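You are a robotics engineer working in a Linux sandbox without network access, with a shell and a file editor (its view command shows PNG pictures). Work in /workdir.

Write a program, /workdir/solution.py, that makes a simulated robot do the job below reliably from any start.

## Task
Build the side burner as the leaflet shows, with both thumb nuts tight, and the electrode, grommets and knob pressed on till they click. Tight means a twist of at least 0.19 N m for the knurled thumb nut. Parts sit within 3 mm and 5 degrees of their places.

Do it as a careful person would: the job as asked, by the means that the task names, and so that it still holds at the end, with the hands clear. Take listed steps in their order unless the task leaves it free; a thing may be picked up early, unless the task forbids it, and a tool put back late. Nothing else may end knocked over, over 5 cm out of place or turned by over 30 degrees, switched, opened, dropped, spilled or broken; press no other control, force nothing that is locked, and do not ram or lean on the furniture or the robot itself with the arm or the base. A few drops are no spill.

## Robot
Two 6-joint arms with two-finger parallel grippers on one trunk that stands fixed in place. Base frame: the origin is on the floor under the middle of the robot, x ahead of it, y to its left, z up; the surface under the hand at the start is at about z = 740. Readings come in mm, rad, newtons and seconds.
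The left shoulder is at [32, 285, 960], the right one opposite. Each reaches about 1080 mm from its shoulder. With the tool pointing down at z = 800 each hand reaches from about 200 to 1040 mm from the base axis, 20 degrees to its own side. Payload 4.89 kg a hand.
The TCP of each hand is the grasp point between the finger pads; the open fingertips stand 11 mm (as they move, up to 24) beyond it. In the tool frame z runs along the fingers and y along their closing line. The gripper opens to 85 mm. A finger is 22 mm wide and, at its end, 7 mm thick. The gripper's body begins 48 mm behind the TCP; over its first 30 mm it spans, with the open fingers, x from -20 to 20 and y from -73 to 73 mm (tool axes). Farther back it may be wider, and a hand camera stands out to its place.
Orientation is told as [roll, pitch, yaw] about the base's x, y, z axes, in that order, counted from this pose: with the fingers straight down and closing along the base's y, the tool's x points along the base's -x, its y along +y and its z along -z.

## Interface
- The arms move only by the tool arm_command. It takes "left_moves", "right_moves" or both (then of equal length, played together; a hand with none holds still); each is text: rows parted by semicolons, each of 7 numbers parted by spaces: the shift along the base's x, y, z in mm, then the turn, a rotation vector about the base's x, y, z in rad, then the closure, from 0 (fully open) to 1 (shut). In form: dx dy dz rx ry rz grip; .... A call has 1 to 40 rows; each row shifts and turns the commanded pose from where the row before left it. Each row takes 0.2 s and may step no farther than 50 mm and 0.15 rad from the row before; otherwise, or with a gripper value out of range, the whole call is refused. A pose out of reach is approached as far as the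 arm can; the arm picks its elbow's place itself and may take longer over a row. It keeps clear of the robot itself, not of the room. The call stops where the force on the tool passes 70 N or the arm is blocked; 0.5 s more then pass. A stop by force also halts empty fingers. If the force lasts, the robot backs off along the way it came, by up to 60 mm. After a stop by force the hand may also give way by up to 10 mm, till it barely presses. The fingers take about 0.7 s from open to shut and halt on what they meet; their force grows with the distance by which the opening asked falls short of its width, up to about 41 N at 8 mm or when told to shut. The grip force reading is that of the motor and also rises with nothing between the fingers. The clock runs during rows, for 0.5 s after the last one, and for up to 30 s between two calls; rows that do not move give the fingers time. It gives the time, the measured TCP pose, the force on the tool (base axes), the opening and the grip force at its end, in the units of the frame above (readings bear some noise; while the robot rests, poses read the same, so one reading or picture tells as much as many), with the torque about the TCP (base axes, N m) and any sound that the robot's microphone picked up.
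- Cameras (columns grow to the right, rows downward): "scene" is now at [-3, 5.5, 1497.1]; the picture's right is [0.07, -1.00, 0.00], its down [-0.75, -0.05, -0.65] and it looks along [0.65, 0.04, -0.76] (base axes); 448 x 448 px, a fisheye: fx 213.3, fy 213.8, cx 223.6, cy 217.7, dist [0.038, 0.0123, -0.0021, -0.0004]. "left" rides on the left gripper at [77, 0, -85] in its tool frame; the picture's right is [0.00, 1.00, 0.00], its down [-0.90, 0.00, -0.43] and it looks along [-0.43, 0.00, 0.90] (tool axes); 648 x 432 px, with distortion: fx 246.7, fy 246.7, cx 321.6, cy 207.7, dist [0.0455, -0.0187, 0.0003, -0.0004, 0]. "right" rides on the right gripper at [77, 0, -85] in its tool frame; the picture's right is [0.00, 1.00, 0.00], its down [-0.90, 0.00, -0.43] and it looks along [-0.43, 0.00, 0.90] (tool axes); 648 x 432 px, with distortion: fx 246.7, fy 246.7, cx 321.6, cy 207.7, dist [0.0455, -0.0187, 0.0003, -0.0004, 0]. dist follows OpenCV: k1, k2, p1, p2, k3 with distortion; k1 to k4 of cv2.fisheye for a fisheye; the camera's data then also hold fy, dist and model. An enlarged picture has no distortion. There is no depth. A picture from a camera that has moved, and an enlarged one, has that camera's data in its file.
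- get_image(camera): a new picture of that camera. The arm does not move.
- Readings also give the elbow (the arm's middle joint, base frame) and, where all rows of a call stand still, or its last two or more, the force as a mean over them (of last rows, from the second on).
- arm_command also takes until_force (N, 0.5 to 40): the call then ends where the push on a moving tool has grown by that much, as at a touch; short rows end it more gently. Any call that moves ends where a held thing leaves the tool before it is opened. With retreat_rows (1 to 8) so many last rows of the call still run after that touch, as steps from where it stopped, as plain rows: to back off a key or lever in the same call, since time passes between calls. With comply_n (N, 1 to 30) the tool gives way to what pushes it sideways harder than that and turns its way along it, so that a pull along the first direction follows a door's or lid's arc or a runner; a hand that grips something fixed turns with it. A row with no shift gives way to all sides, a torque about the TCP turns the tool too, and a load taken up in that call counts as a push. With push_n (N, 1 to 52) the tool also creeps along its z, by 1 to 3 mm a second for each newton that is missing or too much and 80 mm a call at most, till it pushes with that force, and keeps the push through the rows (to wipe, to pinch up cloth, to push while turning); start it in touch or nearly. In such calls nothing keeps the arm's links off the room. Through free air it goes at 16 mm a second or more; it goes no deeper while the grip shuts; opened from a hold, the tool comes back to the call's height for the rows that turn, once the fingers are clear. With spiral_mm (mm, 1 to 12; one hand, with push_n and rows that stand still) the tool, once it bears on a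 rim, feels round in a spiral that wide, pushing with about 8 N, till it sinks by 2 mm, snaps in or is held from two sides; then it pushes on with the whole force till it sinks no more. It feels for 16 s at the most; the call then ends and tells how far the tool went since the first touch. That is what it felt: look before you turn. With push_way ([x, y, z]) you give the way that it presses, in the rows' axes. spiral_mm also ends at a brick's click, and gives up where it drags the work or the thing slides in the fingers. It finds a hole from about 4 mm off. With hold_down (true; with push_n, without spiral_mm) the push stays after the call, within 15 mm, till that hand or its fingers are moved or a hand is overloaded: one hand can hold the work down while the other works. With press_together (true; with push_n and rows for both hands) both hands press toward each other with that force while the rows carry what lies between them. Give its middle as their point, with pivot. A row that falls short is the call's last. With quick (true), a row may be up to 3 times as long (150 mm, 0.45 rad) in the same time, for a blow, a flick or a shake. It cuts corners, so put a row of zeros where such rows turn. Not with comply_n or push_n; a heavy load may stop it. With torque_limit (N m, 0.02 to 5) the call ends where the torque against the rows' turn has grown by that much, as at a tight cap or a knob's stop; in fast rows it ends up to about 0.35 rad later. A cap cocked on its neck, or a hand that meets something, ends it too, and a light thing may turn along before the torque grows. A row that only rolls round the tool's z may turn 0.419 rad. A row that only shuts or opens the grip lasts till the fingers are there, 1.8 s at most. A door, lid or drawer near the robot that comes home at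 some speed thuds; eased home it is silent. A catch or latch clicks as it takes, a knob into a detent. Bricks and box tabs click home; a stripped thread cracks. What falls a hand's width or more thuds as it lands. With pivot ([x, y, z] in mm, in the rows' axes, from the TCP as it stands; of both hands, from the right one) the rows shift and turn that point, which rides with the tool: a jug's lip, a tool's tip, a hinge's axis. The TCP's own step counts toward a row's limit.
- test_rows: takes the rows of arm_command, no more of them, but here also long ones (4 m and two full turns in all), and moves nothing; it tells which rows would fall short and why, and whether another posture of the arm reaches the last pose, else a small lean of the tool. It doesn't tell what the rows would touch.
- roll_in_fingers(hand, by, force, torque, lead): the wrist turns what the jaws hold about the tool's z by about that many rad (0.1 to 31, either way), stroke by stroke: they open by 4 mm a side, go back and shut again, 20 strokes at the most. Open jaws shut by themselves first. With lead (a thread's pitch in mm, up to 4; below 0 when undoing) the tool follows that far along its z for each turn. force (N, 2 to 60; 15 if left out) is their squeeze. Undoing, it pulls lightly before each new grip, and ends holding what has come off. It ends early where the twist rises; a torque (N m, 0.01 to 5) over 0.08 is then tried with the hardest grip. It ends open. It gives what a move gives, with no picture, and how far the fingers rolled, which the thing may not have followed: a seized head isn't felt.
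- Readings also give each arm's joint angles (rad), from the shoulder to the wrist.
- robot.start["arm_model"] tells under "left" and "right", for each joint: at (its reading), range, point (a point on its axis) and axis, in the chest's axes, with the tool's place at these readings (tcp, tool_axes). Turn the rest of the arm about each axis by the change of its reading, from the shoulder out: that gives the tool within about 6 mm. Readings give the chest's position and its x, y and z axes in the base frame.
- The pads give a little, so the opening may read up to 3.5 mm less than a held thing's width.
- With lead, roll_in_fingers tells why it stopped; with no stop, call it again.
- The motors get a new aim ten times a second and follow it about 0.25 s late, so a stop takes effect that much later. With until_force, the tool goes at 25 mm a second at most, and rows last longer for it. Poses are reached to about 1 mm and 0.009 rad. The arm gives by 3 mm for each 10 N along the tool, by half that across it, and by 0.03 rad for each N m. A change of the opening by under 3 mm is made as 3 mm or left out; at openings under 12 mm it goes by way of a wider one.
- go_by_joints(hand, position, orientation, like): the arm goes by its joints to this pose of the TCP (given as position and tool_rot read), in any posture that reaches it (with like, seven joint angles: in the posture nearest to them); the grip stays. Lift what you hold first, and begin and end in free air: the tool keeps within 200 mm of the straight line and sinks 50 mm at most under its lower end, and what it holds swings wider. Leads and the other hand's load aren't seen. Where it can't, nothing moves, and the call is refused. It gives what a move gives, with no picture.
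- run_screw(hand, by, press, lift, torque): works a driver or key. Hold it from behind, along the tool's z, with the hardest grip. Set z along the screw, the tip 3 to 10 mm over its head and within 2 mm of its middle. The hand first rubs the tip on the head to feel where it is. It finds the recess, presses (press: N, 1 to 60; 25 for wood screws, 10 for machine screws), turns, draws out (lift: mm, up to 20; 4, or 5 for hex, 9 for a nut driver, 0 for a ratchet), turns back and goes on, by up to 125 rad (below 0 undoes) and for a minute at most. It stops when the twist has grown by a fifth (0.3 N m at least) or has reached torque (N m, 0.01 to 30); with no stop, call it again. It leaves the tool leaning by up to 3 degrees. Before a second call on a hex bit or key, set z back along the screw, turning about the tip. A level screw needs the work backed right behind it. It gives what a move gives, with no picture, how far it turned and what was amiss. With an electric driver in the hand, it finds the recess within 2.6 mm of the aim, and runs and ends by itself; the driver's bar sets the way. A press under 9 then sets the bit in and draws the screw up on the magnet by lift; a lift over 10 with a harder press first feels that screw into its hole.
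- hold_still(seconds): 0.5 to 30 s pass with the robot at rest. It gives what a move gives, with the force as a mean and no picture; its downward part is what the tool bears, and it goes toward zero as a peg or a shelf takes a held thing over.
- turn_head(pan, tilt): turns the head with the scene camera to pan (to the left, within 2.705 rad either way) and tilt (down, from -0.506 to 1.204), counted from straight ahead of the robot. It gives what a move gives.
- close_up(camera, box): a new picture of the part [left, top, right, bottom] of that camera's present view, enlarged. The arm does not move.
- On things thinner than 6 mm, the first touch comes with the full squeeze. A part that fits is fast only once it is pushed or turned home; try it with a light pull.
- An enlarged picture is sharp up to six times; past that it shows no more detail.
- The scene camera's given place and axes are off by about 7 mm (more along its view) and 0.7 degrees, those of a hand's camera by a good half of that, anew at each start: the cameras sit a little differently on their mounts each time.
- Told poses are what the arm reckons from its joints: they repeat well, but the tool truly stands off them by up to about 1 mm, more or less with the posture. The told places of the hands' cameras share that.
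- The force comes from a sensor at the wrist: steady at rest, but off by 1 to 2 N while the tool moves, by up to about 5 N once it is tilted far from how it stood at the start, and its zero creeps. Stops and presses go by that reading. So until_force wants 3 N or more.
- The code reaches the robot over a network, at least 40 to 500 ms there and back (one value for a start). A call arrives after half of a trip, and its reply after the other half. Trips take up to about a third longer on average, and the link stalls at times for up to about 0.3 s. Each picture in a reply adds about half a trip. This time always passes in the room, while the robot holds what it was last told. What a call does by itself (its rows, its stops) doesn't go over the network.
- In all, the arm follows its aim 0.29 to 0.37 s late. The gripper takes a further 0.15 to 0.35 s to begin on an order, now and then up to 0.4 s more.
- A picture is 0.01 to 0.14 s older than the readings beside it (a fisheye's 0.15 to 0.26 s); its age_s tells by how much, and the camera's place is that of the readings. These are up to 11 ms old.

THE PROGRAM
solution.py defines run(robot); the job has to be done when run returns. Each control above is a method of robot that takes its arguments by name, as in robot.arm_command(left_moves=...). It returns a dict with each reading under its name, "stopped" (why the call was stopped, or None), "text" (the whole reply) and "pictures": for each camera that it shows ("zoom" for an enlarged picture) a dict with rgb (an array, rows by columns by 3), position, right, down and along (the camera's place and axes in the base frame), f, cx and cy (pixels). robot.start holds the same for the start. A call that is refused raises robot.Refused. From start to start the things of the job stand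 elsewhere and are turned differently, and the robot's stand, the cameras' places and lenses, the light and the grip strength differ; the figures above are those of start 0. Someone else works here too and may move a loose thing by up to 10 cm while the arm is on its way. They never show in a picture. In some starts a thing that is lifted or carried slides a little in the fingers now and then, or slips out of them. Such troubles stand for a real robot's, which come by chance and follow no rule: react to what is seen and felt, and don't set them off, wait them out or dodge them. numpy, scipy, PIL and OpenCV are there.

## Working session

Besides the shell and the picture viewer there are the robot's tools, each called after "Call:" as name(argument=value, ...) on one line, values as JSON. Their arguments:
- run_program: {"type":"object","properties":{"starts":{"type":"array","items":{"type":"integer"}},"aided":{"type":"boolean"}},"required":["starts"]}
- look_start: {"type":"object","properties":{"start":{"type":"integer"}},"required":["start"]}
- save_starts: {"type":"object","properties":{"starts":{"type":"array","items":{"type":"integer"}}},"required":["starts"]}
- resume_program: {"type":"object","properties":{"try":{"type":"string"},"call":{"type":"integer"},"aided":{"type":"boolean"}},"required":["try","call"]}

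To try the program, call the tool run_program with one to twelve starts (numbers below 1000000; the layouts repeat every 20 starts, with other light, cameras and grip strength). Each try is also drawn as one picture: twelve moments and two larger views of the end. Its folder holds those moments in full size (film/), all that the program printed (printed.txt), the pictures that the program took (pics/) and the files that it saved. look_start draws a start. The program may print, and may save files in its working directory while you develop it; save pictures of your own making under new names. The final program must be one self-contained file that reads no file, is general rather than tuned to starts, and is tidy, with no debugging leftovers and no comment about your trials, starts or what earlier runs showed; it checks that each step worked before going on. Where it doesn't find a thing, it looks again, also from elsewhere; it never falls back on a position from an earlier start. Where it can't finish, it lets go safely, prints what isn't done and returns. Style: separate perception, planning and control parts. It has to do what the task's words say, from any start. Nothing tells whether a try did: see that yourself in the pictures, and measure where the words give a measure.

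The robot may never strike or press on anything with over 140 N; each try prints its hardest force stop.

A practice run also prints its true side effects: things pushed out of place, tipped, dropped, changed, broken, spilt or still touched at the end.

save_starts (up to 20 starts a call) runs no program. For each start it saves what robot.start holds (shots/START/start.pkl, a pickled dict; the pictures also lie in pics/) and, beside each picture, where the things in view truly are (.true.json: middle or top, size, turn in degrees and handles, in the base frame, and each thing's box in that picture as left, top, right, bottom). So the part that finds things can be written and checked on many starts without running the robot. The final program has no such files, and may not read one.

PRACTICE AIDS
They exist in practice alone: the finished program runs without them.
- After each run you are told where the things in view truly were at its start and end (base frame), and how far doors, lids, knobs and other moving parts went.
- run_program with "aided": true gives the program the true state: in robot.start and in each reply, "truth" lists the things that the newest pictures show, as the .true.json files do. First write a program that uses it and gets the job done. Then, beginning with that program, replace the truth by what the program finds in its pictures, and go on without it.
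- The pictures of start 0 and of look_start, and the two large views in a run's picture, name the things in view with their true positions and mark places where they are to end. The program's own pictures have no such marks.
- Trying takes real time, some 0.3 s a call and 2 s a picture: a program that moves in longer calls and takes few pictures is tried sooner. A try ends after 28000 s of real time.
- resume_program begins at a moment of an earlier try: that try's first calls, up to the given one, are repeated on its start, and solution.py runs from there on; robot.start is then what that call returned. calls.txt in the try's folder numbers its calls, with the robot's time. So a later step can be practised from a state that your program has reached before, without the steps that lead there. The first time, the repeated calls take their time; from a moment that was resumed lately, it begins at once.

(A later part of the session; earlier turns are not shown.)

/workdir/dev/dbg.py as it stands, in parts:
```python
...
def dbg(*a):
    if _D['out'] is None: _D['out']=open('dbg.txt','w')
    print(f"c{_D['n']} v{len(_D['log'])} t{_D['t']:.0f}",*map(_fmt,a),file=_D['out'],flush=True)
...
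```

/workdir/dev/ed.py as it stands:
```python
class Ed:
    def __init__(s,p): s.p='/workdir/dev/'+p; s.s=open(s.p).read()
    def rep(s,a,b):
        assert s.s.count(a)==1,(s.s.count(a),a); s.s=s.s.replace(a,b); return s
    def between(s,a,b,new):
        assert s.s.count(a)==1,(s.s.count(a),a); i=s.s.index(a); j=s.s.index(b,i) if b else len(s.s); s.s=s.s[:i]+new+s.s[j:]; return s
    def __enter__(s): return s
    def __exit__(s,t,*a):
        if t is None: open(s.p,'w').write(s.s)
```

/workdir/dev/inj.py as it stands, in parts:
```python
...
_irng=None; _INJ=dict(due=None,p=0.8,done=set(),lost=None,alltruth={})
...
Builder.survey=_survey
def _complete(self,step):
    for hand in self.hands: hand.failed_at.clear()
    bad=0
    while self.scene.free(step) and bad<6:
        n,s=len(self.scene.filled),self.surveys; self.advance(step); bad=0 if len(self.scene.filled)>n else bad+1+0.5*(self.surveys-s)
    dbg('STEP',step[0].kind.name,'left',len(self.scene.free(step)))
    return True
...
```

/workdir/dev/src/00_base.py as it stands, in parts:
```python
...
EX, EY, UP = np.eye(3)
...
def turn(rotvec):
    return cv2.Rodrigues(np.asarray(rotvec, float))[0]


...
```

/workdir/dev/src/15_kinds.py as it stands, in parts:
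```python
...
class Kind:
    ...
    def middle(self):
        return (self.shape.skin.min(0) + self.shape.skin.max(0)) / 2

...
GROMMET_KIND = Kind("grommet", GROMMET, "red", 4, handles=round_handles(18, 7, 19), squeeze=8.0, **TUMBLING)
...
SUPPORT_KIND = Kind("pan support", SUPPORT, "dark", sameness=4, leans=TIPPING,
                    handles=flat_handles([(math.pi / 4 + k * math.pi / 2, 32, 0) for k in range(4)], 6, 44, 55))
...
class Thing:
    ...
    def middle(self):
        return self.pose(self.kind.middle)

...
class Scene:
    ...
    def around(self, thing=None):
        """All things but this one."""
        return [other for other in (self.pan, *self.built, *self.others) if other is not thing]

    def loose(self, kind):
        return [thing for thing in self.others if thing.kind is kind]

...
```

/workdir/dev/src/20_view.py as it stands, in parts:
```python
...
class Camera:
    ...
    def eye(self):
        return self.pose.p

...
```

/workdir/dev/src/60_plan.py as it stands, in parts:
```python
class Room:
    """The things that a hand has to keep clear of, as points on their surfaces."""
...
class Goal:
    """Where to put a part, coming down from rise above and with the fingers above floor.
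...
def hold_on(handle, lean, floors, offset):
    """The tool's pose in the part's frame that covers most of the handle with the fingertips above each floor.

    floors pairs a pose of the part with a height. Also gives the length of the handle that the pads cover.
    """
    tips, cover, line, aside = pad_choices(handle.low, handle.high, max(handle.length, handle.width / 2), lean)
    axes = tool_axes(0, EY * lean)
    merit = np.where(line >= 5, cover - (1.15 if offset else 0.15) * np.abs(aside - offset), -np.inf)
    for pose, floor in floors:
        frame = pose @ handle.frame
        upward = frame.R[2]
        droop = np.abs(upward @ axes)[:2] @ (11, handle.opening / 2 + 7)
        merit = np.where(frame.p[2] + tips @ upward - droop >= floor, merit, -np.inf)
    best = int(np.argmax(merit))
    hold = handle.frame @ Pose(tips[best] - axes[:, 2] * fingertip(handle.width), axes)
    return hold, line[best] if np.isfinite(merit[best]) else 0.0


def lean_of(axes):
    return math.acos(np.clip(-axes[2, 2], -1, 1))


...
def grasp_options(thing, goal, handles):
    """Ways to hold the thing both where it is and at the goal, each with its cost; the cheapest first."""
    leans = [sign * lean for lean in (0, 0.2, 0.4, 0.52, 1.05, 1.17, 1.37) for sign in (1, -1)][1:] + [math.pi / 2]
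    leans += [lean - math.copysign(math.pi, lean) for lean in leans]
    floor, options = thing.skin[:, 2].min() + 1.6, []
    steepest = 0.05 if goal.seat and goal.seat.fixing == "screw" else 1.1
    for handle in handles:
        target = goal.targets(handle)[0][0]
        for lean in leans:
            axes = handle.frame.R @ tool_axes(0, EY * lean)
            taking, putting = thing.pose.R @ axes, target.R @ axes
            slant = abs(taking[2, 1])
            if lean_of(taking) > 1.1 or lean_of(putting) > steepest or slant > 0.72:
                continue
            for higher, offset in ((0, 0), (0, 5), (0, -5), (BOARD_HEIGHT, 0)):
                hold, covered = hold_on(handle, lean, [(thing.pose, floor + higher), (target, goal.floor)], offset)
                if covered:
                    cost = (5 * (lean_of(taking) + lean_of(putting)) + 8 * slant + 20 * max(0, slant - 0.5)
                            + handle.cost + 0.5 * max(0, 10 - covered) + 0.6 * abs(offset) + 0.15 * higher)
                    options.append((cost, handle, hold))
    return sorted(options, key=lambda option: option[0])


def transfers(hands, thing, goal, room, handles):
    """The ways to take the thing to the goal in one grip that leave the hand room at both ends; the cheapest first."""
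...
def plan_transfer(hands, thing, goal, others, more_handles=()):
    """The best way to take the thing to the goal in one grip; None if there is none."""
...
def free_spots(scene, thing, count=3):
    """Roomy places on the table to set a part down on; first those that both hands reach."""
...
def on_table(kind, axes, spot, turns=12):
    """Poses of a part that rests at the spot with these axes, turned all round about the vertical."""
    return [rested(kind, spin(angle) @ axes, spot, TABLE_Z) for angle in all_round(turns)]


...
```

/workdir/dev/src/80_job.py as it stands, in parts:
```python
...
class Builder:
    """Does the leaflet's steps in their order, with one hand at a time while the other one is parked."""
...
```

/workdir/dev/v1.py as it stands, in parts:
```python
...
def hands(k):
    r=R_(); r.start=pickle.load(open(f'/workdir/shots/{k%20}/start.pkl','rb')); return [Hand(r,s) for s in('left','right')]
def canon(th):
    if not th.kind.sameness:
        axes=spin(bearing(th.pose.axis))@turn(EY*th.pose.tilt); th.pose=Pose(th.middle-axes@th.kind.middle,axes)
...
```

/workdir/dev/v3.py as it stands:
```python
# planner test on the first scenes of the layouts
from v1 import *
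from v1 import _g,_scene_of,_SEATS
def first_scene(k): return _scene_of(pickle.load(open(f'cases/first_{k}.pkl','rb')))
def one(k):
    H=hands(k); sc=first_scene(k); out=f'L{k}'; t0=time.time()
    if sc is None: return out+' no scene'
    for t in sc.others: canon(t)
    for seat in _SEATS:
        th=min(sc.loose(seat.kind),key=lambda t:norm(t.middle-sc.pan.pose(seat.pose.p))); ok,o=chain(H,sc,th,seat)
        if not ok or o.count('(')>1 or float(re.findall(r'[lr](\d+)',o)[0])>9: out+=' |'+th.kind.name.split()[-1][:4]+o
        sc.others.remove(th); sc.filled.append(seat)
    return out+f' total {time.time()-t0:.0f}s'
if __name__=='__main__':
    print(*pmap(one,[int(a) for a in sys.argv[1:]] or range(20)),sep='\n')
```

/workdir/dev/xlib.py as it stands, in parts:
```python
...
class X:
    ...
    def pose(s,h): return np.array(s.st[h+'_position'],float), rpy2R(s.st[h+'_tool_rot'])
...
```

```bash
cd /workdir/dev; time python v3.py; time python v1.py > v1.out; grep -c . v1.out; grep -i 'fail\|none' v1.out | cut -c1-150; tail -3 v1.out | cut -c1-200
```

```text
L0 |elec r17(0.0,0.0)->T1.6 9s l13(1.1,0.5) total 17s
L1 |elec r22(0.0,0.0)M->T1.6 41s l12(0.5,1.1) total 48s
L2 |elec r15(0.0,0.0)->T1.6 r12(1.1,0.5) |guar r10(0.4,0.4) total 18s
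L3 |elec r18(0.5,1.1) total 11s
L4 |elec r15(0.5,1.1) |grom r10(0.4,0.4) total 14s
L5 |nut r10(0.2,0.2)->T0.0 l4(0.0,0.0) |elec r13(1.1,0.5) |grom r15(0.0,0.0)->T1.6 9s r15(1.1,0.5)->T0.0 r4(0.0,0.0) |grom r11(0.4,0.4) |guar r11(0.5,0.5) total 41s
L6 |elec r13(0.5,1.1) total 7s
L7 |elec r12(1.1,0.5) total 8s
L8 |elec r22(0.4,0.4)->T1.6 8s l12(1.1,0.5) |guar r10(0.2,0.2) total 22s
L9 |nut l15(0.0,0.0)->T1.6 l14(0.5,1.1)->T0.0 l3(0.0,0.0) |elec r16(0.0,0.0)->T1.6 l12(0.5,1.1) total 22s
L10 |elec r12(1.1,0.5) |grom r10(0.2,0.2) |grom r10(0.4,0.4) |guar r11(0.4,0.4) total 20s
L11 |elec r19(0.5,1.1) |grom r3(0.0,0.0)->T3.1 14s r3(0.0,0.0)->T3.1 14s r3(0.0,0.0)->T3.1 13s r3(0.0,0.0)->T3.1 13s r3(0.0,0.0)->T3.1 14s r3(0.0,0.0)->T3.1 14s |grom r3(0.0,0.0)->T3.1 16s r3(0.0,0.0)->T3.1 16s r3(0.0,0.0)->T3.1 15s r3(0.0,0.0)->T3.1 15s r3(0.0,0.0)->T3.1 15s r3(0.0,0.0)->T3.1 14s |grom r3(0.0,0.0)->T3.1 13s r3(0.0,0.0)->T3.1 14s r3(0.0,0.0)->T3.1 14s r3(0.0,0.0)->T3.1 14s r3(0.0,0.0)->T3.1 13s r3(0.0,0.0)->T3.1 12s |grom r2(0.0,0.0)->T3.1 13s r3(0.0,0.0)->T3.1 13s r3(0.0,0.0)->T3.1 13s r3(0.0,0.0)->T3.1 13s r3(0.0,0.0)->T3.1 13s r3(0.0,0.0)->T3.1 13s |knob r26(1.0,0.5)->T1.6 l14(1.1,0.5)->T0.0 r3(0.0,0.0) total 343s
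L12 |elec r15(0.0,0.0)->T1.6 r12(1.1,0.5) |guar r11(0.2,0.2) total 22s
L13 |nut r14(0.0,0.0)->T3.1 18s l24(1.1,0.5)->T1.6 l15(0.5,1.1)->T0.0 l3(0.0,0.0) |elec r12(1.1,0.5) |knob r22(1.0,0.5)->T1.6 13s l15(1.1,0.5)->T0.0 r4(0.0,0.0) total 50s
L14 |elec r14(1.1,0.5) total 9s
L15 |elec r15(1.1,0.5) total 10s
L16 |elec l12(0.5,1.1) total 9s
L17 |nut r19(0.3,0.2)->T1.6 l14(0.5,1.1)->T0.0 l3(0.0,0.0) |elec r11(1.1,0.5) total 18s
L18 |elec r28(0.4,0.4)->T1.6 l12(0.5,1.1) |grom r14(0.5,1.1)->T0.0 r3(0.0,0.0) total 15s
L19 |elec r16(0.0,0.0)->T1.6 r12(0.5,1.1) |grom r15(0.0,0.0)->T1.6 l15(1.1,0.5)->T0.0 r4(0.0,0.0) |guar r11(0.5,0.5) total 30s
Still running in the background as job /tmp/bash_jobs.1000/fc7ba8da11d9 (pid 16990).
real	7m34.754s
user	12m2.753s
sys	0m5.693s
```

```bash
cd /workdir/dev; cat v1.py; cat > v4.py <<'E'
from v3 import *
from v3 import first_scene
from v1 import _SEATS
H=hands(11); sc=first_scene(11)
for t in sc.others: canon(t); print(t.kind.name,t.middle.round(),round(t.pose.tilt,2))
E
python v4.py
```

```text
# planner test on dropped parts: perception by close views, then the chain of transfers
from C import *
import S,os,glob as _g
from S import _scene_of,_SEATS,_fmt,_KINDS
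class R_: pass
def hands(k):
    r=R_(); r.start=pickle.load(open(f'/workdir/shots/{k%20}/start.pkl','rb')); return [Hand(r,s) for s in('left','right')]
def canon(th):
    if not th.kind.sameness:
        axes=spin(bearing(th.pose.axis))@turn(EY*th.pose.tilt); th.pose=Pose(th.middle-axes@th.kind.middle,axes)
def chain(H,sc,th,seat):
    o='';ok=False
    for i in range(6):
        t0=time.time(); tr=plan_step(H,sc,th,seat)
        if tr is None: tr=next(filter(None,(plan_aside(H,sc,n) for n in neighbours(th,sc))),None)
        if tr is None: o+=' NONE'; break
        t=tr.thing; g=t.pose@tr.hold; p=tr.target@tr.hold
        o+=f" {'' if t is th else '<'+t.kind.name+'>'}{tr.hand.side[0]}{tr.cost:.0f}({lean_of(g.R):.1f},{lean_of(p.R):.1f}){'M' if tr.handle.slack<10 else ''}"+('' if tr.goal.seat else f'->T{tr.target.tilt:.1f}')+(f' {time.time()-t0:.0f}s' if time.time()-t0>8 else '')
        if tr.goal.seat: ok=True; break
        t.pose=tr.target
        if abs(t.pose.tilt-TIPPED)<0.01: t.pose=rested(t.kind,np.eye(3),t.middle,TABLE_Z)
        if t.kind is not KNOB_KIND: canon(t)
    return ok,o
def found(c):
    f=f'/workdir/dev/cases/pose_{c.name}.npy'; sc=c.scene; sc.others=[t for t in sc.others if t in c.others]
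    th=Thing(c.kind,Pose(c.centre-c.kind.middle)); sc.others.append(th)
    if not os.path.exists(f):
        r=examine(th,c.close[:2],sc,10); np.save(f,np.vstack([r.pose.p,r.pose.R]))
    a=np.load(f); th.pose=Pose(a[0],a[1:]); return th
def one(f):
    c=Case(f); sc=c.scene
    if c.kind.count==1: c.others=[t for t in c.others if t.kind is not c.kind]
    elif sc.missing(c.kind)<=0 and len(c.others)==len(sc.around()):
        c.others.remove(min(sc.loose(c.kind),key=lambda t:norm(t.middle-vec(*c.d['at']))))
    th=found(c); H=hands(int(c.name.split('-')[1].split('_')[0]))
    seat=min((s for s in sc.free(_SEATS) if s.kind is c.kind),key=lambda s:norm(sc.pan.pose(s.pose.p)-th.pose.p))
    ok,o=chain(H,sc,th,seat); return ok,c.tag+o
if __name__=='__main__':
    fs=[f for f in files('drop') if not sys.argv[1:] or any(a in f for a in sys.argv[1:])]
    R=pmap(one,fs)
    for ok,o in R:
        if o.count('(')!=1 or not ok or len(fs)<10: print(o)
    print(sum(r[0] for r in R),len(R))
leaflet [943.  60. 872.] 0.0
parts board [ 610. -260.  753.] 0.0
pan support [747. 360. 768.] 0.0
wind guard [467. 127. 768.] 0.0
wind guard [ 921. -312.  768.] 0.0
burner base [572. 270. 751.] 0.0
flame ring [565. 404. 749.] 0.0
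burner cap [715. 522. 748.] 0.0
knob [ 543. -275.  753.] 3.14
electrode [ 683. -450.  746.] 1.57
thumb nut [ 538. -139.  748.] 0.0
thumb nut [ 774. -338.  748.] 0.0
grommet [ 483. -375.  750.] 3.14
grommet [ 479. -307.  750.] 3.14
grommet [ 846. -219.  750.] 3.14
grommet [ 805. -292.  750.] 3.14
```

```bash
cd /workdir/dev; cat > v4.py <<'E'
from v3 import *
from v3 import first_scene
from v1 import _SEATS
H=hands(11); sc=first_scene(11)
for t in sc.others: canon(t)
th=sc.loose(GROMMET_KIND)[0]; others=sc.around(th); kind=th.kind
spot=free_spots(sc,th)[0]; print(spot)
poses=on_table(kind,turn(EY*math.pi/2),spot)
def to_feet(part): return plan_transfer(H, part, Goal(dict.fromkeys(on_table(kind, np.eye(3), part.middle), 0.0)), others)
ways=[to_feet(Thing(kind,p)) for p in poses]; print([w and round(w.cost) for w in ways])
costs={p:w.cost for p,w in zip(poses,ways) if w}
for roll in (0,math.pi):
    g=Goal(costs,roll=roll); print(len(grasp_options(th,g,kind.handles)),[round(w.cost) for w in itertools.islice(transfers(H,th,g,Room(others),kind.handles),12)])
E
python v4.py; cat /tmp/bash_jobs.1000/fc7ba8da11d9/stdout | tail -5 | cut -c1-200
```

```text
[440. -60. 740.]
[None, None, None, None, 11, 11, 11, 11, 11, 11, 11, None]
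0 []
0 []
L15 |elec r15(1.1,0.5) total 10s
L16 |elec l12(0.5,1.1) total 9s
L17 |nut r19(0.3,0.2)->T1.6 l14(0.5,1.1)->T0.0 l3(0.0,0.0) |elec r11(1.1,0.5) total 18s
L18 |elec r28(0.4,0.4)->T1.6 l12(0.5,1.1) |grom r14(0.5,1.1)->T0.0 r3(0.0,0.0) total 15s
L19 |elec r16(0.0,0.0)->T1.6 r12(0.5,1.1) |grom r15(0.0,0.0)->T1.6 l15(1.1,0.5)->T0.0 r4(0.0,0.0) |guar r11(0.5,0.5) total 30s
```

```bash
cd /workdir/dev; cat > e9.py <<'E'
from ed import Ed
with Ed('src/60_plan.py') as e:
    e.rep('np.where(line >= 5, cover - ','np.where(line >= 3, cover - 3 * (line < 5) - ')
    e.rep('''                    cost = (5 * (lean_of(taking) + lean_of(putting)) + 8 * slant + 20 * max(0, slant - 0.5)
                            + handle.cost + 0.5 * max(0, 10 - covered) + 0.6 * abs(offset) + 0.15 * higher)
''','''                    cost = (5 * (lean_of(taking) + lean_of(putting)) + 8 * slant + 20 * max(0, slant - 0.5)
                            + 0.5 * max(0, 10 - covered) + 12 * (covered < 5)
                            + handle.cost + 0.6 * abs(offset) + 0.15 * higher)
''')
E
PYTHONPATH=. python e9.py; python v4.py; sleep 200; cat /tmp/bash_jobs.1000/fc7ba8da11d9/stdout | tail -5 | cut -c1-200;  cat /tmp/bash_jobs.1000/fc7ba8da11d9/stderr
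```

```text
[440. -60. 740.]
[None, None, None, None, 11, 11, 11, 11, 11, 11, 11, None]
144 [38, 38, 38, 38, 38, 38, 38, 38, 38, 38, 38, 38]
144 [37, 37, 37, 37, 38, 38, 38, 38, 38, 38, 38, 38]
20
022-210_196 nut z747 T0 <grommet>r3(0.0,0.0)->T0.0 31s NONE
022-214_620 grom z749 T90 r16(0.0,0.0)->T1.6 r14(0.5,1.1)->T0.0 l4(0.0,0.0)
022-214_743 cap z747 T180 l20(1.1,0.8)->T1.3 l5(0.0,0.0)
78 79

real	7m34.754s
user	12m2.753s
sys	0m5.693s

real	2m32.717s
user	4m48.818s
sys	0m3.006s
```

```bash
cd /workdir/dev; python - <<'E'
s=open('inj.py').read()
i=s.index('def _complete')
s=s[:i].replace("p=0.8","p=0.6")+'''_insert0=Builder.insert
def _insert(self,hand,seat,home):
    if seat.kind is SUPPORT_KIND and not _INJ.get('pop'):
        _INJ['pop']=True
        if _irng.random()<0.4: hand.popped=True; dbg('INJECT pop')
    return _insert0(self,hand,seat,home)
Builder.insert=_insert
'''
open('inj.py','w').write(s)
E
python build.py inj.py; cat build.py | head -30; cat lg
```

```text
import glob,sys,re
def source(extra=(),debug=True):
    s=''.join(open(f).read() for f in sorted(glob.glob('/workdir/dev/src/*.py')))
    if not debug: return '\n'.join(l.replace('  #F','') for l in s.split('\n') if not l.rstrip().endswith('#D'))
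    s='\n'.join(l for l in s.split('\n') if not l.endswith('#F'))
    s+='\n'+open('/workdir/dev/dbg.py').read()
    for f in extra: s+='\n'+(f"_RES={glob.glob(f)[0]!r}" if f.endswith('.pkl') else open(f).read())
    return s
if __name__=='__main__':
    a=sys.argv[1:]
    open('/workdir/solution.py','w').write(source([x for x in a if x!='final'],'final' not in a).rstrip('\n')+'\n')
#!/bin/bash
grep -v '   @\|checkpoint\|get_image\|close_up' /workdir/runs/$1*/dbg.txt | cut -c1-${W:-220}
```

Call:
run_program(starts=[411,401,405,409,413,418], aided=true)

```text
start 411: the program ran to its end; ended at 3977 s after 1514 calls; force stops 0; side effects: none; picture: runs/024_start411/film.png
truly, at the start (base frame, mm): side burner pan middle [690.0, 38.0, 773.0], turned -91.0 degrees; burner base middle [572.0, 271.0, 751.0], turned -48.0 degrees; brass flame ring middle [566.0, 404.0, 749.0], turned -71.0 degrees; burner cap middle [716.0, 522.0, 747.0], turned 141.0 degrees; pan support middle [747.0, 361.0, 767.0], turned 178.0 degrees; wind guard middle [467.0, 130.0, 767.0], turned 179.0 degrees; wind guard middle [920.0, -314.0, 767.0], turned 1.0 degrees; red grommet middle [478.0, -312.0, 749.0], turned 125.0 degrees; red grommet middle [805.0, -296.0, 749.0], turned 93.0 degrees; red grommet middle [847.0, -223.0, 749.0], turned 139.0 degrees; red grommet middle [482.0, -379.0, 749.0], turned 94.0 degrees; white electrode middle [682.0, -452.0, 746.0], turned 154.0 degrees; small black knob middle [539.0, -274.0, 761.0], turned -178.0 degrees; knurled thumb nut middle [773.0, -338.0, 747.0], turned -27.0 degrees; knurled thumb nut middle [538.0, -139.0, 747.0], turned 28.0 degrees; small parts board middle [609.0, -261.0, 753.0], turned -90.0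 degrees
truly, at the end (base frame, mm): side burner pan middle [691.0, 37.0, 773.0], turned -91.0 degrees; burner base middle [711.0, 28.0, 801.0], turned -91.0 degrees; brass flame ring middle [710.0, 28.0, 815.0], turned -105.0 degrees; burner cap middle [710.0, 28.0, 825.0], turned 93.0 degrees; pan support middle [710.0, 28.0, 821.0], turned 89.0 degrees; wind guard middle [759.0, 89.0, 817.0], turned -90.0 degrees; wind guard middle [758.0, -36.0, 817.0], turned -180.0 degrees; red grommet middle [639.0, -41.0, 793.0], turned 97.0 degrees; white electrode middle [666.0, 28.0, 801.0], turned -161.0 degrees; small black knob middle [592.0, -46.0, 806.0], turned -91.0 degrees; knurled thumb nut middle [710.0, -34.0, 801.0], turned -114.0 degrees; gas valve middle [616.0, -764.0, 793.0], turned -94.0 degrees; gas valve middle [616.0, -828.0, 793.0], turned -90.0 degrees; small parts board middle [609.0, -261.0, 753.0], turned -90.0 degrees
The burner is built.

start 401: the program ran to its end; ended at 3079 s after 870 calls; force stops 0; side effects: none; picture: runs/024_start401/film.png
truly, at the start (base frame, mm): side burner pan middle [650.0, -52.0, 773.0], turned -96.0 degrees; burner base middle [413.0, 105.0, 751.0], turned -111.0 degrees; brass flame ring middle [421.0, 361.0, 749.0], turned 129.0 degrees; burner cap middle [641.0, 345.0, 747.0], turned -100.0 degrees; pan support middle [646.0, 209.0, 767.0], turned -99.0 degrees; wind guard middle [702.0, -305.0, 767.0], turned -90.0 degrees; wind guard middle [700.0, -435.0, 767.0], turned -90.0 degrees; red grommet middle [365.0, -376.0, 749.0], turned -168.0 degrees; red grommet middle [602.0, -535.0, 749.0], turned -30.0 degrees; red grommet middle [464.0, -74.0, 749.0], turned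 -173.0 degrees; red grommet middle [455.0, -480.0, 749.0], turned 161.0 degrees; white electrode middle [626.0, -250.0, 746.0], turned -59.0 degrees; small black knob middle [453.0, -267.0, 753.0], turned -5.0 degrees; knurled thumb nut middle [787.0, -395.0, 747.0], turned 131.0 degrees; knurled thumb nut middle [454.0, -192.0, 747.0], turned -72.0 degrees; small parts board middle [559.0, -361.0, 753.0], turned -90.0 degrees
truly, at the end (base frame, mm): side burner pan middle [650.0, -53.0, 773.0], turned -96.0 degrees; burner base middle [668.0, -64.0, 801.0], turned -96.0 degrees; brass flame ring middle [421.0, 361.0, 749.0], turned 129.0 degrees; burner cap middle [641.0, 345.0, 747.0], turned -100.0 degrees; pan support middle [646.0, 209.0, 767.0], turned -99.0 degrees; wind guard middle [702.0, -305.0, 767.0], turned -90.0 degrees; wind guard middle [700.0, -435.0, 767.0], turned -90.0 degrees; red grommet middle [365.0, -376.0, 749.0], turned -168.0 degrees; red grommet middle [602.0, -535.0, 749.0], turned -30.0 degrees; red grommet middle [464.0, -74.0, 749.0], turned -173.0 degrees; red grommet middle [455.0, -480.0, 749.0], turned 161.0 degrees; white electrode middle [531.0, -94.0, 796.0], turned -102.0 degrees; small black knob middle [453.0, -267.0, 753.0], turned -5.0 degrees; knurled thumb nut middle [675.0, -2.0, 801.0], turned 150.0 degrees; knurled thumb nut middle [662.0, -126.0, 801.0], turned -92.0 degrees; small parts board middle [559.0, -361.0, 753.0], turned -90.0 degrees
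Giving up, as the electrode can't be built in.
Not done: electrode, grommet, grommet, grommet, grommet, flame ring, burner cap, pan support, wind guard, wind guard, knob

start 405: the program ran to its end; ended at 2373 s after 888 calls; force stops 0; side effects: none; picture: runs/024_start405/film.png
truly, at the start (base frame, mm): side burner pan middle [787.0, 50.0, 773.0], turned -86.0 degrees; burner base middle [589.0, 530.0, 751.0], turned 126.0 degrees; brass flame ring middle [541.0, 134.0, 749.0], turned 22.0 degrees; burner cap middle [572.0, 381.0, 747.0], turned 136.0 degrees; pan support middle [782.0, 329.0, 767.0], turned -90.0 degrees; wind guard middle [850.0, -195.0, 767.0], turned -90.0 degrees; wind guard middle [856.0, -321.0, 767.0], turned -98.0 degrees; red grommet middle [632.0, -429.0, 749.0], turned 12.0 degrees; red grommet middle [782.0, -245.0, 749.0], turned -92.0 degrees; red grommet middle [512.0, -9.0, 749.0], turned 16.0 degrees; red grommet middle [987.0, -344.0, 749.0], turned 117.0 degrees; white electrode middle [777.0, -431.0, 746.0], turned 73.0 degrees; small black knob middle [960.0, -266.0, 753.0], turned 95.0 degrees; knurled thumb nut middle [960.0, -202.0, 747.0], turned 168.0 degrees; knurled thumb nut middle [634.0, -255.0, 747.0], turned -28.0 degrees; small parts board middle [709.0, -261.0, 753.0], turned -90.0 degrees
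truly, at the end (base frame, mm): side burner pan middle [787.0, 50.0, 773.0], turned -86.0 degrees; burner base middle [807.0, 42.0, 801.0], turned 93.0 degrees; brass flame ring middle [808.0, 42.0, 815.0], turned 26.0 degrees; burner cap middle [808.0, 42.0, 825.0], turned 111.0 degrees; pan support middle [807.0, 42.0, 821.0], turned -86.0 degrees; wind guard middle [859.0, -17.0, 817.0], turned -177.0 degrees; wind guard middle [850.0, 108.0, 817.0], turned -86.0 degrees; red grommet middle [742.0, -33.0, 793.0], turned 7.0 degrees; white electrode middle [763.0, 39.0, 801.0], turned -166.0 degrees; small black knob middle [696.0, -41.0, 806.0], turned -85.0 degrees; knurled thumb nut middle [803.0, 104.0, 801.0], turned -36.0 degrees; knurled thumb nut middle [812.0, -20.0, 801.0], turned -6.0 degrees; gas valve middle [716.0, -764.0, 793.0], turned -94.0 degrees
The burner is built.

start 409: the program ran to its end; ended at 1660 s after 725 calls; force stops 0; side effects: none; picture: runs/024_start409/film.png
truly, at the start (base frame, mm): side burner pan middle [570.0, -13.0, 773.0], turned -2.0 degrees; burner base middle [676.0, 228.0, 751.0], turned 0.0 degrees; brass flame ring middle [522.0, 297.0, 749.0], turned -128.0 degrees; burner cap middle [445.0, 190.0, 747.0], turned -122.0 degrees; pan support middle [738.0, 381.0, 767.0], turned -77.0 degrees; wind guard middle [749.0, -293.0, 767.0], turned -85.0 degrees; wind guard middle [749.0, -449.0, 767.0], turned -11.0 degrees; red grommet middle [501.0, -396.0, 749.0], turned 43.0 degrees; red grommet middle [405.0, -203.0, 749.0], turned 13.0 degrees; red grommet middle [838.0, -362.0, 749.0], turned 65.0 degrees; red grommet middle [509.0, -300.0, 749.0], turned 17.0 degrees; white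 electrode middle [726.0, -197.0, 746.0], turned -169.0 degrees; small black knob middle [587.0, -193.0, 753.0], turned -179.0 degrees; knurled thumb nut middle [653.0, -214.0, 752.0], turned 13.0 degrees; knurled thumb nut middle [603.0, -517.0, 747.0], turned 38.0 degrees; small parts board middle [609.0, -361.0, 753.0], turned -90.0 degrees
truly, at the end (base frame, mm): side burner pan middle [570.0, -13.0, 773.0], turned -2.0 degrees; burner base middle [581.0, 7.0, 801.0], turned -2.0 degrees; brass flame ring middle [522.0, 297.0, 749.0], turned -128.0 degrees; burner cap middle [445.0, 190.0, 747.0], turned -122.0 degrees; pan support middle [738.0, 381.0, 767.0], turned -77.0 degrees; wind guard middle [749.0, -293.0, 767.0], turned -85.0 degrees; wind guard middle [749.0, -449.0, 767.0], turned -11.0 degrees; red grommet middle [501.0, -396.0, 749.0], turned 43.0 degrees; red grommet middle [405.0, -203.0, 749.0], turned 13.0 degrees; red grommet middle [509.0, -300.0, 749.0], turned 17.0 degrees; white electrode middle [726.0, -197.0, 746.0], turned -169.0 degrees; small black knob middle [587.0, -193.0, 753.0], turned -179.0 degrees; knurled thumb nut middle [642.0, 5.0, 807.0], turned -9.0 degrees; knurled thumb nut middle [601.0, -340.0, 761.0], turned 165.0 degrees; small parts board middle [609.0, -361.0, 753.0], turned -90.0 degrees; red tape gun middle [573.0, 790.0, 769.0], turned 10.0 degrees
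Giving up, as the thumb nut can't be built in.
Not done: thumb nut, thumb nut, electrode, grommet, grommet, grommet, grommet, flame ring, burner cap, pan support, wind guard, wind guard, knob

start 413: the program ran to its end; ended at 1921 s after 680 calls; force stops 0; side effects: none; picture: runs/024_start413/film.png
truly, at the start (base frame, mm): side burner pan middle [642.0, -108.0, 773.0], turned -2.0 degrees; burner base middle [476.0, 118.0, 751.0], turned -24.0 degrees; brass flame ring middle [574.0, 275.0, 749.0], turned 17.0 degrees; burner cap middle [868.0, 331.0, 747.0], turned -145.0 degrees; pan support middle [723.0, 134.0, 767.0], turned -100.0 degrees; wind guard middle [811.0, -332.0, 767.0], turned -86.0 degrees; wind guard middle [870.0, -501.0, 767.0], turned -163.0 degrees; red grommet middle [719.0, -270.0, 749.0], turned 86.0 degrees; red grommet middle [480.0, -328.0, 749.0], turned 178.0 degrees; red grommet middle [620.0, -618.0, 749.0], turned 97.0 degrees; red grommet middle [573.0, -384.0, 749.0], turned 1.0 degrees; white electrode middle [778.0, -612.0, 746.0], turned 71.0 degrees; small black knob middle [595.0, -549.0, 761.0], turned 159.0 degrees; knurled thumb nut middle [656.0, -522.0, 761.0], turned 108.0 degrees; knurled thumb nut middle [725.0, -333.0, 752.0], turned 159.0 degrees; small parts board middle [659.0, -411.0, 753.0], turned -90.0 degrees
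truly, at the end (base frame, mm): side burner pan middle [642.0, -108.0, 773.0], turned -2.0 degrees; burner base middle [652.0, -89.0, 801.0], turned -2.0 degrees; brass flame ring middle [652.0, -89.0, 815.0], turned -15.0 degrees; burner cap middle [653.0, -89.0, 825.0], turned 168.0 degrees; pan support middle [653.0, -89.0, 821.0], turned -92.0 degrees; wind guard middle [717.0, -44.0, 817.0], turned -92.0 degrees; wind guard middle [592.0, -39.0, 817.0], turned -2.0 degrees; red grommet middle [720.0, -161.0, 793.0], turned 5.0 degrees; red grommet middle [580.0, -156.0, 793.0], turned -174.0 degrees; red grommet middle [725.0, -21.0, 793.0], turned 95.0 degrees; red grommet middle [585.0, -16.0, 793.0], turned 45.0 degrees; white electrode middle [651.0, -133.0, 801.0], turned -109.0 degrees; small black knob middle [723.0, -208.0, 806.0], turned -3.0 degrees; knurled thumb nut middle [714.0, -91.0, 801.0], turned 130.0 degrees; knurled thumb nut middle [591.0, -86.0, 801.0], turned 151.0 degrees; small parts board middle [659.0, -411.0, 753.0], turned -90.0 degrees
The burner is built.

start 418: the program ran to its end; ended at 2480 s after 808 calls; force stops 0; side effects: none; picture: runs/024_start418/film.png
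truly, at the start (base frame, mm): side burner pan middle [677.0, -46.0, 773.0], turned -179.0 degrees; burner base middle [537.0, 249.0, 751.0], turned 174.0 degrees; brass flame ring middle [479.0, 132.0, 749.0], turned -21.0 degrees; burner cap middle [554.0, 351.0, 747.0], turned 145.0 degrees; pan support middle [763.0, 231.0, 767.0], turned 88.0 degrees; wind guard middle [750.0, -295.0, 767.0], turned -90.0 degrees; wind guard middle [750.0, -435.0, 767.0], turned -90.0 degrees; red grommet middle [462.0, -214.0, 749.0], turned 170.0 degrees; red grommet middle [518.0, -542.0, 749.0], turned 104.0 degrees; red grommet middle [523.0, -418.0, 749.0], turned -94.0 degrees; red grommet middle [873.0, -340.0, 749.0], turned 105.0 degrees; white electrode middle [811.0, -217.0, 746.0], turned 161.0 degrees; small black knob middle [600.0, -312.0, 767.0], turned -4.0 degrees; knurled thumb nut middle [565.0, -549.0, 747.0], turned 77.0 degrees; knurled thumb nut middle [831.0, -480.0, 747.0], turned -140.0 degrees; small parts board middle [605.0, -352.0, 753.0], turned -98.0 degrees
truly, at the end (base frame, mm): side burner pan middle [677.0, -46.0, 773.0], turned -179.0 degrees; burner base middle [667.0, -66.0, 801.0], turned -179.0 degrees; brass flame ring middle [667.0, -66.0, 815.0], turned 40.0 degrees; burner cap middle [667.0, -65.0, 825.0], turned 116.0 degrees; pan support middle [667.0, -65.0, 822.0], turned 91.0 degrees; wind guard middle [731.0, -112.0, 817.0], turned -179.0 degrees; wind guard middle [606.0, -115.0, 817.0], turned 91.0 degrees; red grommet middle [596.0, 2.0, 793.0], turned -173.0 degrees; white electrode middle [667.0, -22.0, 801.0], turned 118.0 degrees; small black knob middle [590.0, 49.0, 806.0], turned -180.0 degrees; knurled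 thumb nut middle [606.0, -68.0, 801.0], turned 105.0 degrees; knurled thumb nut middle [730.0, -65.0, 801.0], turned -133.0 degrees; small parts board middle [605.0, -352.0, 753.0], turned -98.0 degrees; red tape gun middle [573.0, 790.0, 769.0], turned 10.0 degrees
The burner is built.
```

```bash
cd /workdir/dev; grep -h calibrated /workdir/runs/024*/dbg.txt | cut -c1-150 | head -4; for s in 401 409; do echo == $s; W=170 ./rg 024_start$s 60 2000 'TROUBLE|transfer|INJECT|built|studied' | head -75; done
```

```text
c15 v7 t34 calibrated left [2.8 4.4 1.0] [-0.00374 -0.0107 -0.00199] [669.6 -63.8 790.0] -1.679 [6.1 8.1 7.0 6.1 6.3 5.4 6.9]
c42 v20 t88 calibrated right [1.2 -1.1 -1.7] [0.00083 0.00238 -0.00673] [669.4 -63.8 789.9] -1.667 [2.9 4.7 5.7 3.1 5.5 3.6 5.3]
c15 v7 t28 calibrated left [3.7 -2.7 -3.6] [0.00204 0.00193 -0.00264] [807.4 41.1 789.9] -1.496 [5.8 8.4 7.9 4.4 6.2 5.6 7.2]
c42 v20 t72 calibrated right [1.3 -0.9 -9.2] [-0.00395 -0.00406 0.0186] [807.3 41.7 789.7] -1.509 [4.7 6.5 5.5 5.4 3.4 4.1 6.7]
== 401
c72 v33 built l base [669.7 -63.9 800.9] moved [0 0 0] tilt 0 yaw 83.8 s 1 TRUE [-0.7 -0.1 0.1] 0 -96 (790 812)
c77 v35 studied r nut [454 -191.6 747.5] moved [-0.7 -0.0 0] tilt 0 yaw 0 s 0.9 TRUE [0.0 -0.4 -0.5] 0 -72 (740 755)
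c77 v35 == transfer nut right cost 2.8 grasp [454 -191.6 767.6] (0.5 [0 0 0]) put [663.1 -125.5 821.5] (0.6 [0 0 0]) seat
c83 v36 INJECT nut at [453.9 -191.2 776.7]
c83 v36 TROUBLE DROPPED
c123 v54 studied r wind guard [699.8 -435.2 764.7] moved [-2.3 -0.9 -2.8] tilt 2.4 yaw -179.5 s 1.0 TRUE [0.2 0.2 2.3] 0 -90 (740 795)
c127 v56 studied r nut [453.2 -190.8 747.5] moved [-0.2 0.4 0] tilt 0 yaw 0 s 1.0 TRUE [-0.2 -0.2 -0.5] 0 -82 (740 755)
c137 v61 studied r nut [453.3 -190.6 747.5] moved [0.0 0.1 0] tilt 0 yaw 0 s 1.0 TRUE [-0.3 -0.4 -0.5] 0 -82 (740 755)
c137 v61 == transfer nut right cost 2.8 grasp [453.3 -190.6 767.6] (0.5 [0 0 0]) put [663.1 -125.5 821.5] (0.6 [0 0 0]) seat
c153 v66 built r nut [661.2 -124.7 801.4] moved [0 0 0] tilt 0 yaw 9.5 s 1 TRUE [0.8 -1.3 -0.4] 0 -93 (794 809)
c157 v68 studied r nut [787.1 -394.8 747.5] moved [-1.4 -0.2 0] tilt 0 yaw 0 s 0.9 TRUE [-0.0 -0.2 -0.5] 0 131 (740 755)
c157 v68 == transfer nut right cost 3.6 grasp [787.1 -394.8 767.6] (0 [0 0 0]) put [673.2 -1.3 821.5] (0.6 [0 0 0]) seat
c173 v73 built r nut [674.6 -1.6 801.4] moved [0 0 0] tilt 0 yaw 39.4 s 1 TRUE [0.4 -0.4 -0.4] 0 150 (794 809)
c177 v75 studied r electrode [626.6 -249.4 746.7] moved [0.0 0.8 0.7] tilt 90.3 yaw -58.4 s 0.6 TRUE [-0.6 -0.6 -0.7] 90 -59 (740 752)
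c177 v75 == transfer electrode right cost 22.5 grasp [631.6 -249.7 766.2] (0.0 [0 0 0]) put [422.8 84.2 765.5] (1.0 [0 0 0]) table
c183 v76 INJECT electrode at [625.3 -250.2 777.4]
c183 v76 TROUBLE DROPPED
c223 v94 studied electrode NONE at [532.1 -93.5 795.9] TRUE ((531 -94 796) 90 -102) yaw 78.1
c227 v96 studied electrode NONE at [532.1 -93.5 795.9] TRUE ((531 -94 796) 90 -102) yaw 78.1
c233 v99 TROUBLE no electrode is to be seen within reach
c271 v117 studied electrode NONE at [531.9 -93.5 795.9] TRUE ((531 -94 796) 90 -102) yaw 78.6
c275 v119 studied electrode NONE at [531.9 -93.5 795.9] TRUE ((531 -94 796) 90 -102) yaw 78.6
c275 v119 TROUBLE no electrode is to be seen within reach
c313 v137 studied electrode NONE at [531 -93.6 795.9] TRUE ((531 -94 796) 90 -102) yaw 78.2
c317 v139 studied electrode NONE at [531 -93.6 795.9] TRUE ((531 -94 796) 90 -102) yaw 78.2
c321 v141 studied electrode NONE at [803.8 49.5 745.9] TRUE ((531 -94 796) 90 -102) yaw -3.9
c325 v143 studied electrode NONE at [803.8 49.5 745.9] TRUE ((531 -94 796) 90 -102) yaw -3.9
c329 v145 studied electrode NONE at [783.6 -142.6 745.9] TRUE ((531 -94 796) 90 -102) yaw -5.6
c333 v147 studied electrode NONE at [783.6 -142.6 745.9] TRUE ((531 -94 796) 90 -102) yaw -5.6
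c333 v147 TROUBLE no electrode is to be seen within reach
c371 v165 studied electrode NONE at [532.1 -93.8 795.9] TRUE ((531 -94 796) 90 -102) yaw 78.6
c375 v167 studied electrode NONE at [532.1 -93.8 795.9] TRUE ((531 -94 796) 90 -102) yaw 78.6
c375 v167 TROUBLE no electrode is to be seen within reach
c413 v185 studied electrode NONE at [531.9 -93.4 795.9] TRUE ((531 -94 796) 90 -102) yaw 78.8
c417 v187 studied electrode NONE at [531.9 -93.4 795.9] TRUE ((531 -94 796) 90 -102) yaw 78.8
c421 v189 studied electrode NONE at [760.7 -423.5 760] TRUE None yaw 0.
c425 v191 studied electrode NONE at [760.7 -423.5 760] TRUE None yaw 0.
c425 v191 TROUBLE no electrode is to be seen within reach
c463 v209 studied electrode NONE at [531.3 -93.7 795.9] TRUE ((531 -94 796) 90 -102) yaw 78.4
c467 v211 studied electrode NONE at [531.3 -93.7 795.9] TRUE ((531 -94 796) 90 -102) yaw 78.4
c471 v213 studied electrode NONE at [783.6 -140.7 745.9] TRUE ((531 -94 796) 90 -102) yaw -5.9
c475 v215 studied electrode NONE at [783.6 -140.7 745.9] TRUE ((531 -94 796) 90 -102) yaw -5.9
c475 v215 TROUBLE no electrode is to be seen within reach
c513 v233 studied electrode NONE at [532.1 -93.7 795.9] TRUE ((531 -94 796) 90 -102) yaw 78.4
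c517 v235 studied electrode NONE at [532.1 -93.7 795.9] TRUE ((531 -94 796) 90 -102) yaw 78.4
c517 v235 TROUBLE no electrode is to be seen within reach
c555 v253 studied electrode NONE at [531.7 -93.5 795.9] TRUE ((531 -94 796) 90 -102) yaw 78.7
c559 v255 studied electrode NONE at [531.7 -93.5 795.9] TRUE ((531 -94 796) 90 -102) yaw 78.7
c559 v255 TROUBLE no electrode is to be seen within reach
c597 v273 studied electrode NONE at [531.6 -93.6 795.9] TRUE ((531 -94 796) 90 -102) yaw 78.6
c601 v275 studied electrode NONE at [531.6 -93.6 795.9] TRUE ((531 -94 796) 90 -102) yaw 78.6
c601 v275 TROUBLE no electrode is to be seen within reach
c639 v293 studied electrode NONE at [531.9 -93.5 795.9] TRUE ((531 -94 796) 90 -102) yaw 78.6
c643 v295 studied electrode NONE at [531.9 -93.5 795.9] TRUE ((531 -94 796) 90 -102) yaw 78.6
c643 v295 TROUBLE no electrode is to be seen within reach
c681 v313 studied electrode NONE at [531.8 -93.6 795.9] TRUE ((531 -94 796) 90 -102) yaw 78.8
c685 v315 studied electrode NONE at [531.8 -93.6 795.9] TRUE ((531 -94 796) 90 -102) yaw 78.8
c685 v315 TROUBLE no electrode is to be seen within reach
c723 v333 studied electrode NONE at [531.6 -93.8 795.9] TRUE ((531 -94 796) 90 -102) yaw 78.6
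c727 v335 studied electrode NONE at [531.6 -93.8 795.9] TRUE ((531 -94 796) 90 -102) yaw 78.6
c731 v337 studied electrode NONE at [803.4 43.7 745.9] TRUE ((531 -94 796) 90 -102) yaw -3.4
c735 v339 studied electrode NONE at [803.4 43.7 745.9] TRUE ((531 -94 796) 90 -102) yaw -3.4
c735 v339 TROUBLE no electrode is to be seen within reach
c773 v357 studied electrode NONE at [531.9 -93.5 795.9] TRUE ((531 -94 796) 90 -102) yaw 78.7
c777 v359 studied electrode NONE at [531.9 -93.5 795.9] TRUE ((531 -94 796) 90 -102) yaw 78.7
c777 v359 TROUBLE no electrode is to be seen within reach
c815 v377 studied electrode NONE at [531.7 -93.5 795.9] TRUE ((531 -94 796) 90 -102) yaw 78.5
c819 v379 studied electrode NONE at [531.7 -93.5 795.9] TRUE ((531 -94 796) 90 -102) yaw 78.5
c819 v379 TROUBLE no electrode is to be seen within reach
c857 v397 studied electrode NONE at [531.7 -93.8 795.9] TRUE ((531 -94 796) 90 -102) yaw 78.6
c861 v399 studied electrode NONE at [531.7 -93.8 795.9] TRUE ((531 -94 796) 90 -102) yaw 78.6
c865 v401 studied electrode NONE at [789.8 -82.4 746] TRUE ((531 -94 796) 90 -102) yaw -10.4
c869 v403 studied electrode NONE at [789.8 -82.4 746] TRUE ((531 -94 796) 90 -102) yaw -10.4
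c869 v403 TROUBLE no electrode is to be seen within reach
== 409
c65 v29 INJECT base at [677.1 227.9 781.2]
c65 v29 TROUBLE DROPPED
c105 v47 studied l base [677.2 232 751] moved [0.3 0.2 0] tilt 0 yaw -0.6 s 0.9 TRUE [-1.2 1 0] 0 0 (740 762)
c115 v52 studied l base [677.1 232.1 751] moved [-0.0 0.1 0] tilt 0 yaw -0.6 s 1.0 TRUE [-1.1 0.9 0] 0 0 (740 762)
c115 v52 == transfer base left cost 3.3 grasp [675 234.3 767.4] (-0.7 [0 0 0]) put [577.2 9.4 817.2] (-0.8 [0 0 0]) seat
c128 v57 built l base [581.3 5.9 800.8] moved [0 0 0] tilt 0 yaw -2 s 1 TRUE [-0.3 1.1 0.2] 0 -2 (790 812)
c133 v59 studied r nut [652.6 -213.7 752.1] moved [0.0 0.0 0.0] tilt 90 yaw 104.5 s 1.0 TRUE [0.4 -0.3 -0.0] 90 13 (737 767)
c133 v59 == transfer nut right cost 15.9 grasp [652.3 -212.3 769.7] (-1.3 [0 0 0]) put [618.5 220 769.7] (-0 [0 0 0]) table
c148 v63 studied l nut [622.5 217.9 752.1] moved [1.9 -2.1 -0.4] tilt 90 yaw -179.9 s 0.5 TRUE [-1.5 1.1 -0.0] 90 90 (737 767)
c148 v63 == transfer nut left cost 14.3 grasp [606.5 217.9 768] (0.0 [0.0 -0.5 0]) put [612 233.8 763.5] (2.0 [-0.9 -0.5 0]) table
c154 v64 TROUBLE the left hand was stopped (stopped in row 14 (left hand): the held thing left the tool; the commanded pose is now the measured one)
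c194 v82 studied l nut [638 177.1 747.5] moved [-0.1 1.9 0] tilt 180 yaw 90 s 1.1 TRUE [-1 0.9 -0.5] 180 -109 (740 755)
c198 v84 studied l nut [638.1 177 747.5] moved [0.1 -0.1 0] tilt 180 yaw 90 s 1.0 TRUE [-1.1 1 -0.5] 180 -109 (740 755)
c198 v84 == transfer nut left cost 24.7 grasp [630.1 190.7 763.5] (2.0 [-0.9 -0.5 0]) put [604 220 768] (-0 [0 -0.5 0]) table
c212 v88 studied l nut [619.1 221.1 752.1] moved [-0.5 1.7 -0.4] tilt 90 yaw 0.6 s 0.5 TRUE [-2.1 0.9 0.9] 90 90 (735 770)
c212 v88 == transfer nut left cost 17.5 grasp [640 221.3 763.6] (0.0 [-0.0 1.1 0]) put [610.1 225.7 768.4] (-0.5 [-0.3 -0.5 0]) table
c226 v92 studied l nut [620.5 220.3 747.5] moved [0.3 0.4 -0.2] tilt 0 yaw 0 s 0.9 TRUE [-1.5 0.7 -0.5] 0 11 (740 755)
c226 v92 == transfer nut left cost 3.3 grasp [620.5 220.3 767.6] (-0.2 [0 0 0]) put [643.2 3.7 821.5] (-0.5 [0 0 0]) seat
c232 v93 INJECT nut at [620.5 219.8 777.1]
c232 v93 TROUBLE DROPPED
c271 v111 studied nut NONE at [468.1 31.1 811.4] TRUE ((603 -517 747) 0 38) yaw 44.5
c275 v113 studied nut NONE at [468.1 31.1 811.4] TRUE ((603 -517 747) 0 38) yaw 44.5
c285 v118 studied r nut [602.7 -516.5 747.5] moved [-0.4 0.2 0] tilt 0 yaw 0 s 1.1 TRUE [0.3 -0.5 -0.5] 0 38 (740 755)
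c285 v118 == transfer nut right cost 3.3 grasp [602.7 -516.5 767.6] (-1.0 [0 0 0]) put [642.1 5.3 821.5] (0.7 [0 0 0]) seat
c307 v128 TROUBLE the nut doesn't go in
c317 v131 studied r nut [603.2 -517.2 747.5] moved [0.7 -0.6 -1.5] tilt 0 yaw 0 s 1.1 TRUE [0.8 -0.8 -0.5] 0 39 (740 755)
c317 v131 == transfer nut right cost 3.3 grasp [603.2 -517.2 767.6] (-1.0 [0 0 0]) put [641.9 5.2 821.5] (0.2 [0 0 0]) seat
c339 v141 TROUBLE the nut doesn't go in
c349 v144 studied r nut [604 -517.5 747.5] moved [0.4 -0.7 -1.5] tilt 0 yaw 0 s 1.1 TRUE [0.0 -0.5 -0.5] 0 40 (740 755)
c349 v144 == transfer nut right cost 3.4 grasp [604 -517.5 767.6] (-1.0 [0 0 0]) put [641.8 5.3 821.5] (-0.2 [0 0 0]) seat
c371 v154 TROUBLE the nut doesn't go in
c381 v157 studied r nut [604.6 -518 747.5] moved [0.6 -1 -1.3] tilt 0 yaw 0 s 1.1 TRUE [0.4 0.0 -0.5] 0 41 (740 755)
c381 v157 == transfer nut right cost 3.6 grasp [604.6 -518 767.6] (-1.0 [0 0 0]) put [641.5 5.5 821.5] (-0.8 [0 0 0]) seat
c403 v167 TROUBLE the nut doesn't go in
c413 v170 studied r nut [605.4 -518.9 747.5] moved [0.8 -1.5 -2.4] tilt 0 yaw 0 s 1.1 TRUE [0.6 -0.0 -0.5] 0 44 (740 755)
c413 v170 == transfer nut right cost 3.7 grasp [605.4 -518.9 767.6] (-1.0 [0 0 0]) put [641.8 5.4 821.5] (2.3 [0 0 0]) seat
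c419 v171 TROUBLE the right hand was stopped (stopped in row 13 (right hand): the held thing left the tool; the commanded pose is now the measured one)
c459 v189 studied r nut [609.7 -414.8 761.5] moved [0.0 0.3 0] tilt 0 yaw 0 s 1.1 TRUE [0.3 -0.2 -0.5] 0 140 (754 769)
c463 v191 studied r nut [609.5 -414.9 761.5] moved [-0.1 -0.0 0] tilt 0 yaw 0 s 1.1 TRUE [0.5 -0.1 -0.5] 0 140 (754 769)
c463 v191 == transfer nut right cost 3.6 grasp [609.5 -414.9 781.6] (0 [0 0 0]) put [641.8 5.4 821.5] (2.3 [0 0 0]) seat
c485 v201 TROUBLE the nut doesn't go in
c495 v204 studied r nut [611 -415.5 761.5] moved [0.8 0.0 -1.1] tilt 0 yaw 0 s 1.1 TRUE [0.0 -0.5 -0.5] 0 137 (754 769)
c495 v204 == transfer nut right cost 3.9 grasp [611 -415.5 781.6] (0 [0 0 0]) put [641.4 5.7 821.5] (2.8 [0 0 0]) seat
c500 v205 TROUBLE the right hand was stopped (stopped in row 5 (right hand): the held thing left the tool; the commanded pose is now the measured one)
c540 v223 studied r nut [608.6 -410.9 761.5] moved [0.0 -0.2 0] tilt 0 yaw 0 s 1.1 TRUE [0.4 -0.1 -0.5] 0 135 (754 769)
c544 v225 studied r nut [608.7 -410.9 761.5] moved [0.0 0.0 0] tilt 0 yaw 0 s 1.1 TRUE [0.3 -0.1 -0.5] 0 135 (754 769)
c544 v225 == transfer nut right cost 3.9 grasp [608.7 -410.9 781.6] (0 [0 0 0]) put [643.4 4.6 821.5] (2.8 [0 0 0]) seat
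c548 v226 TROUBLE the fingers didn't get the nut
c554 v228 studied nut NONE at [608.7 -411 761.5] TRUE ((597 -341 761) 0 169) yaw 0.
c558 v230 studied nut NONE at [608.7 -411 761.5] TRUE ((597 -341 761) 0 169) yaw 0.
c558 v230 TROUBLE the nut isn't where it was seen
c596 v248 studied r nut [597 -341.1 761.5] moved [0.2 -0.3 0] tilt 0 yaw 0 s 1.1 TRUE [-0.0 0.0 -0.5] 0 169 (754 769)
c600 v250 studied r nut [597 -341 761.5] moved [0.0 0.0 0] tilt 0 yaw 0 s 1.1 TRUE [-0.0 0.0 -0.5] 0 169 (754 769)
c600 v250 == transfer nut right cost 3.9 grasp [597 -341 781.6] (0.5 [0 0 0]) put [643.4 4.6 821.5] (2.8 [0 0 0]) seat
c622 v260 TROUBLE the nut doesn't go in
c632 v263 studied r nut [597.6 -341.1 761.5] moved [0.6 0.5 -1.5] tilt 0 yaw 0 s 1.1 TRUE [0.4 -0.9 -0.5] 0 166 (754 769)
c632 v263 == transfer nut right cost 4.3 grasp [597.6 -341.1 781.6] (0.5 [0 0 0]) put [641.8 5.6 821.5] (-2.9 [0 0 0]) seat
c654 v273 TROUBLE the nut doesn't go in
c664 v276 studied r nut [598.3 -340.7 761.5] moved [0.4 0.4 -1.5] tilt 0 yaw 0 s 1.1 TRUE [0.7 -0.3 -0.5] 0 165 (754 769)
c664 v276 == transfer nut right cost 4.5 grasp [598.3 -340.7 781.6] (0.5 [0 0 0]) put [641.7 5.6 821.5] (-2.3 [0 0 0]) seat
c686 v286 TROUBLE the nut doesn't go in
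c696 v289 studied r nut [600 -339.3 761.5] moved [1.3 0.9 -2.2] tilt 0 yaw 0 s 1.1 TRUE [-0.0 -0.7 -0.5] 0 165 (754 769)
c696 v289 == transfer nut right cost 7.8 grasp [600 -339.3 781.6] (0.5 [0 0 0]) put [641.7 5.5 821.5] (1.5 [0 0 0]) seat
c718 v299 TROUBLE the nut doesn't go in
```

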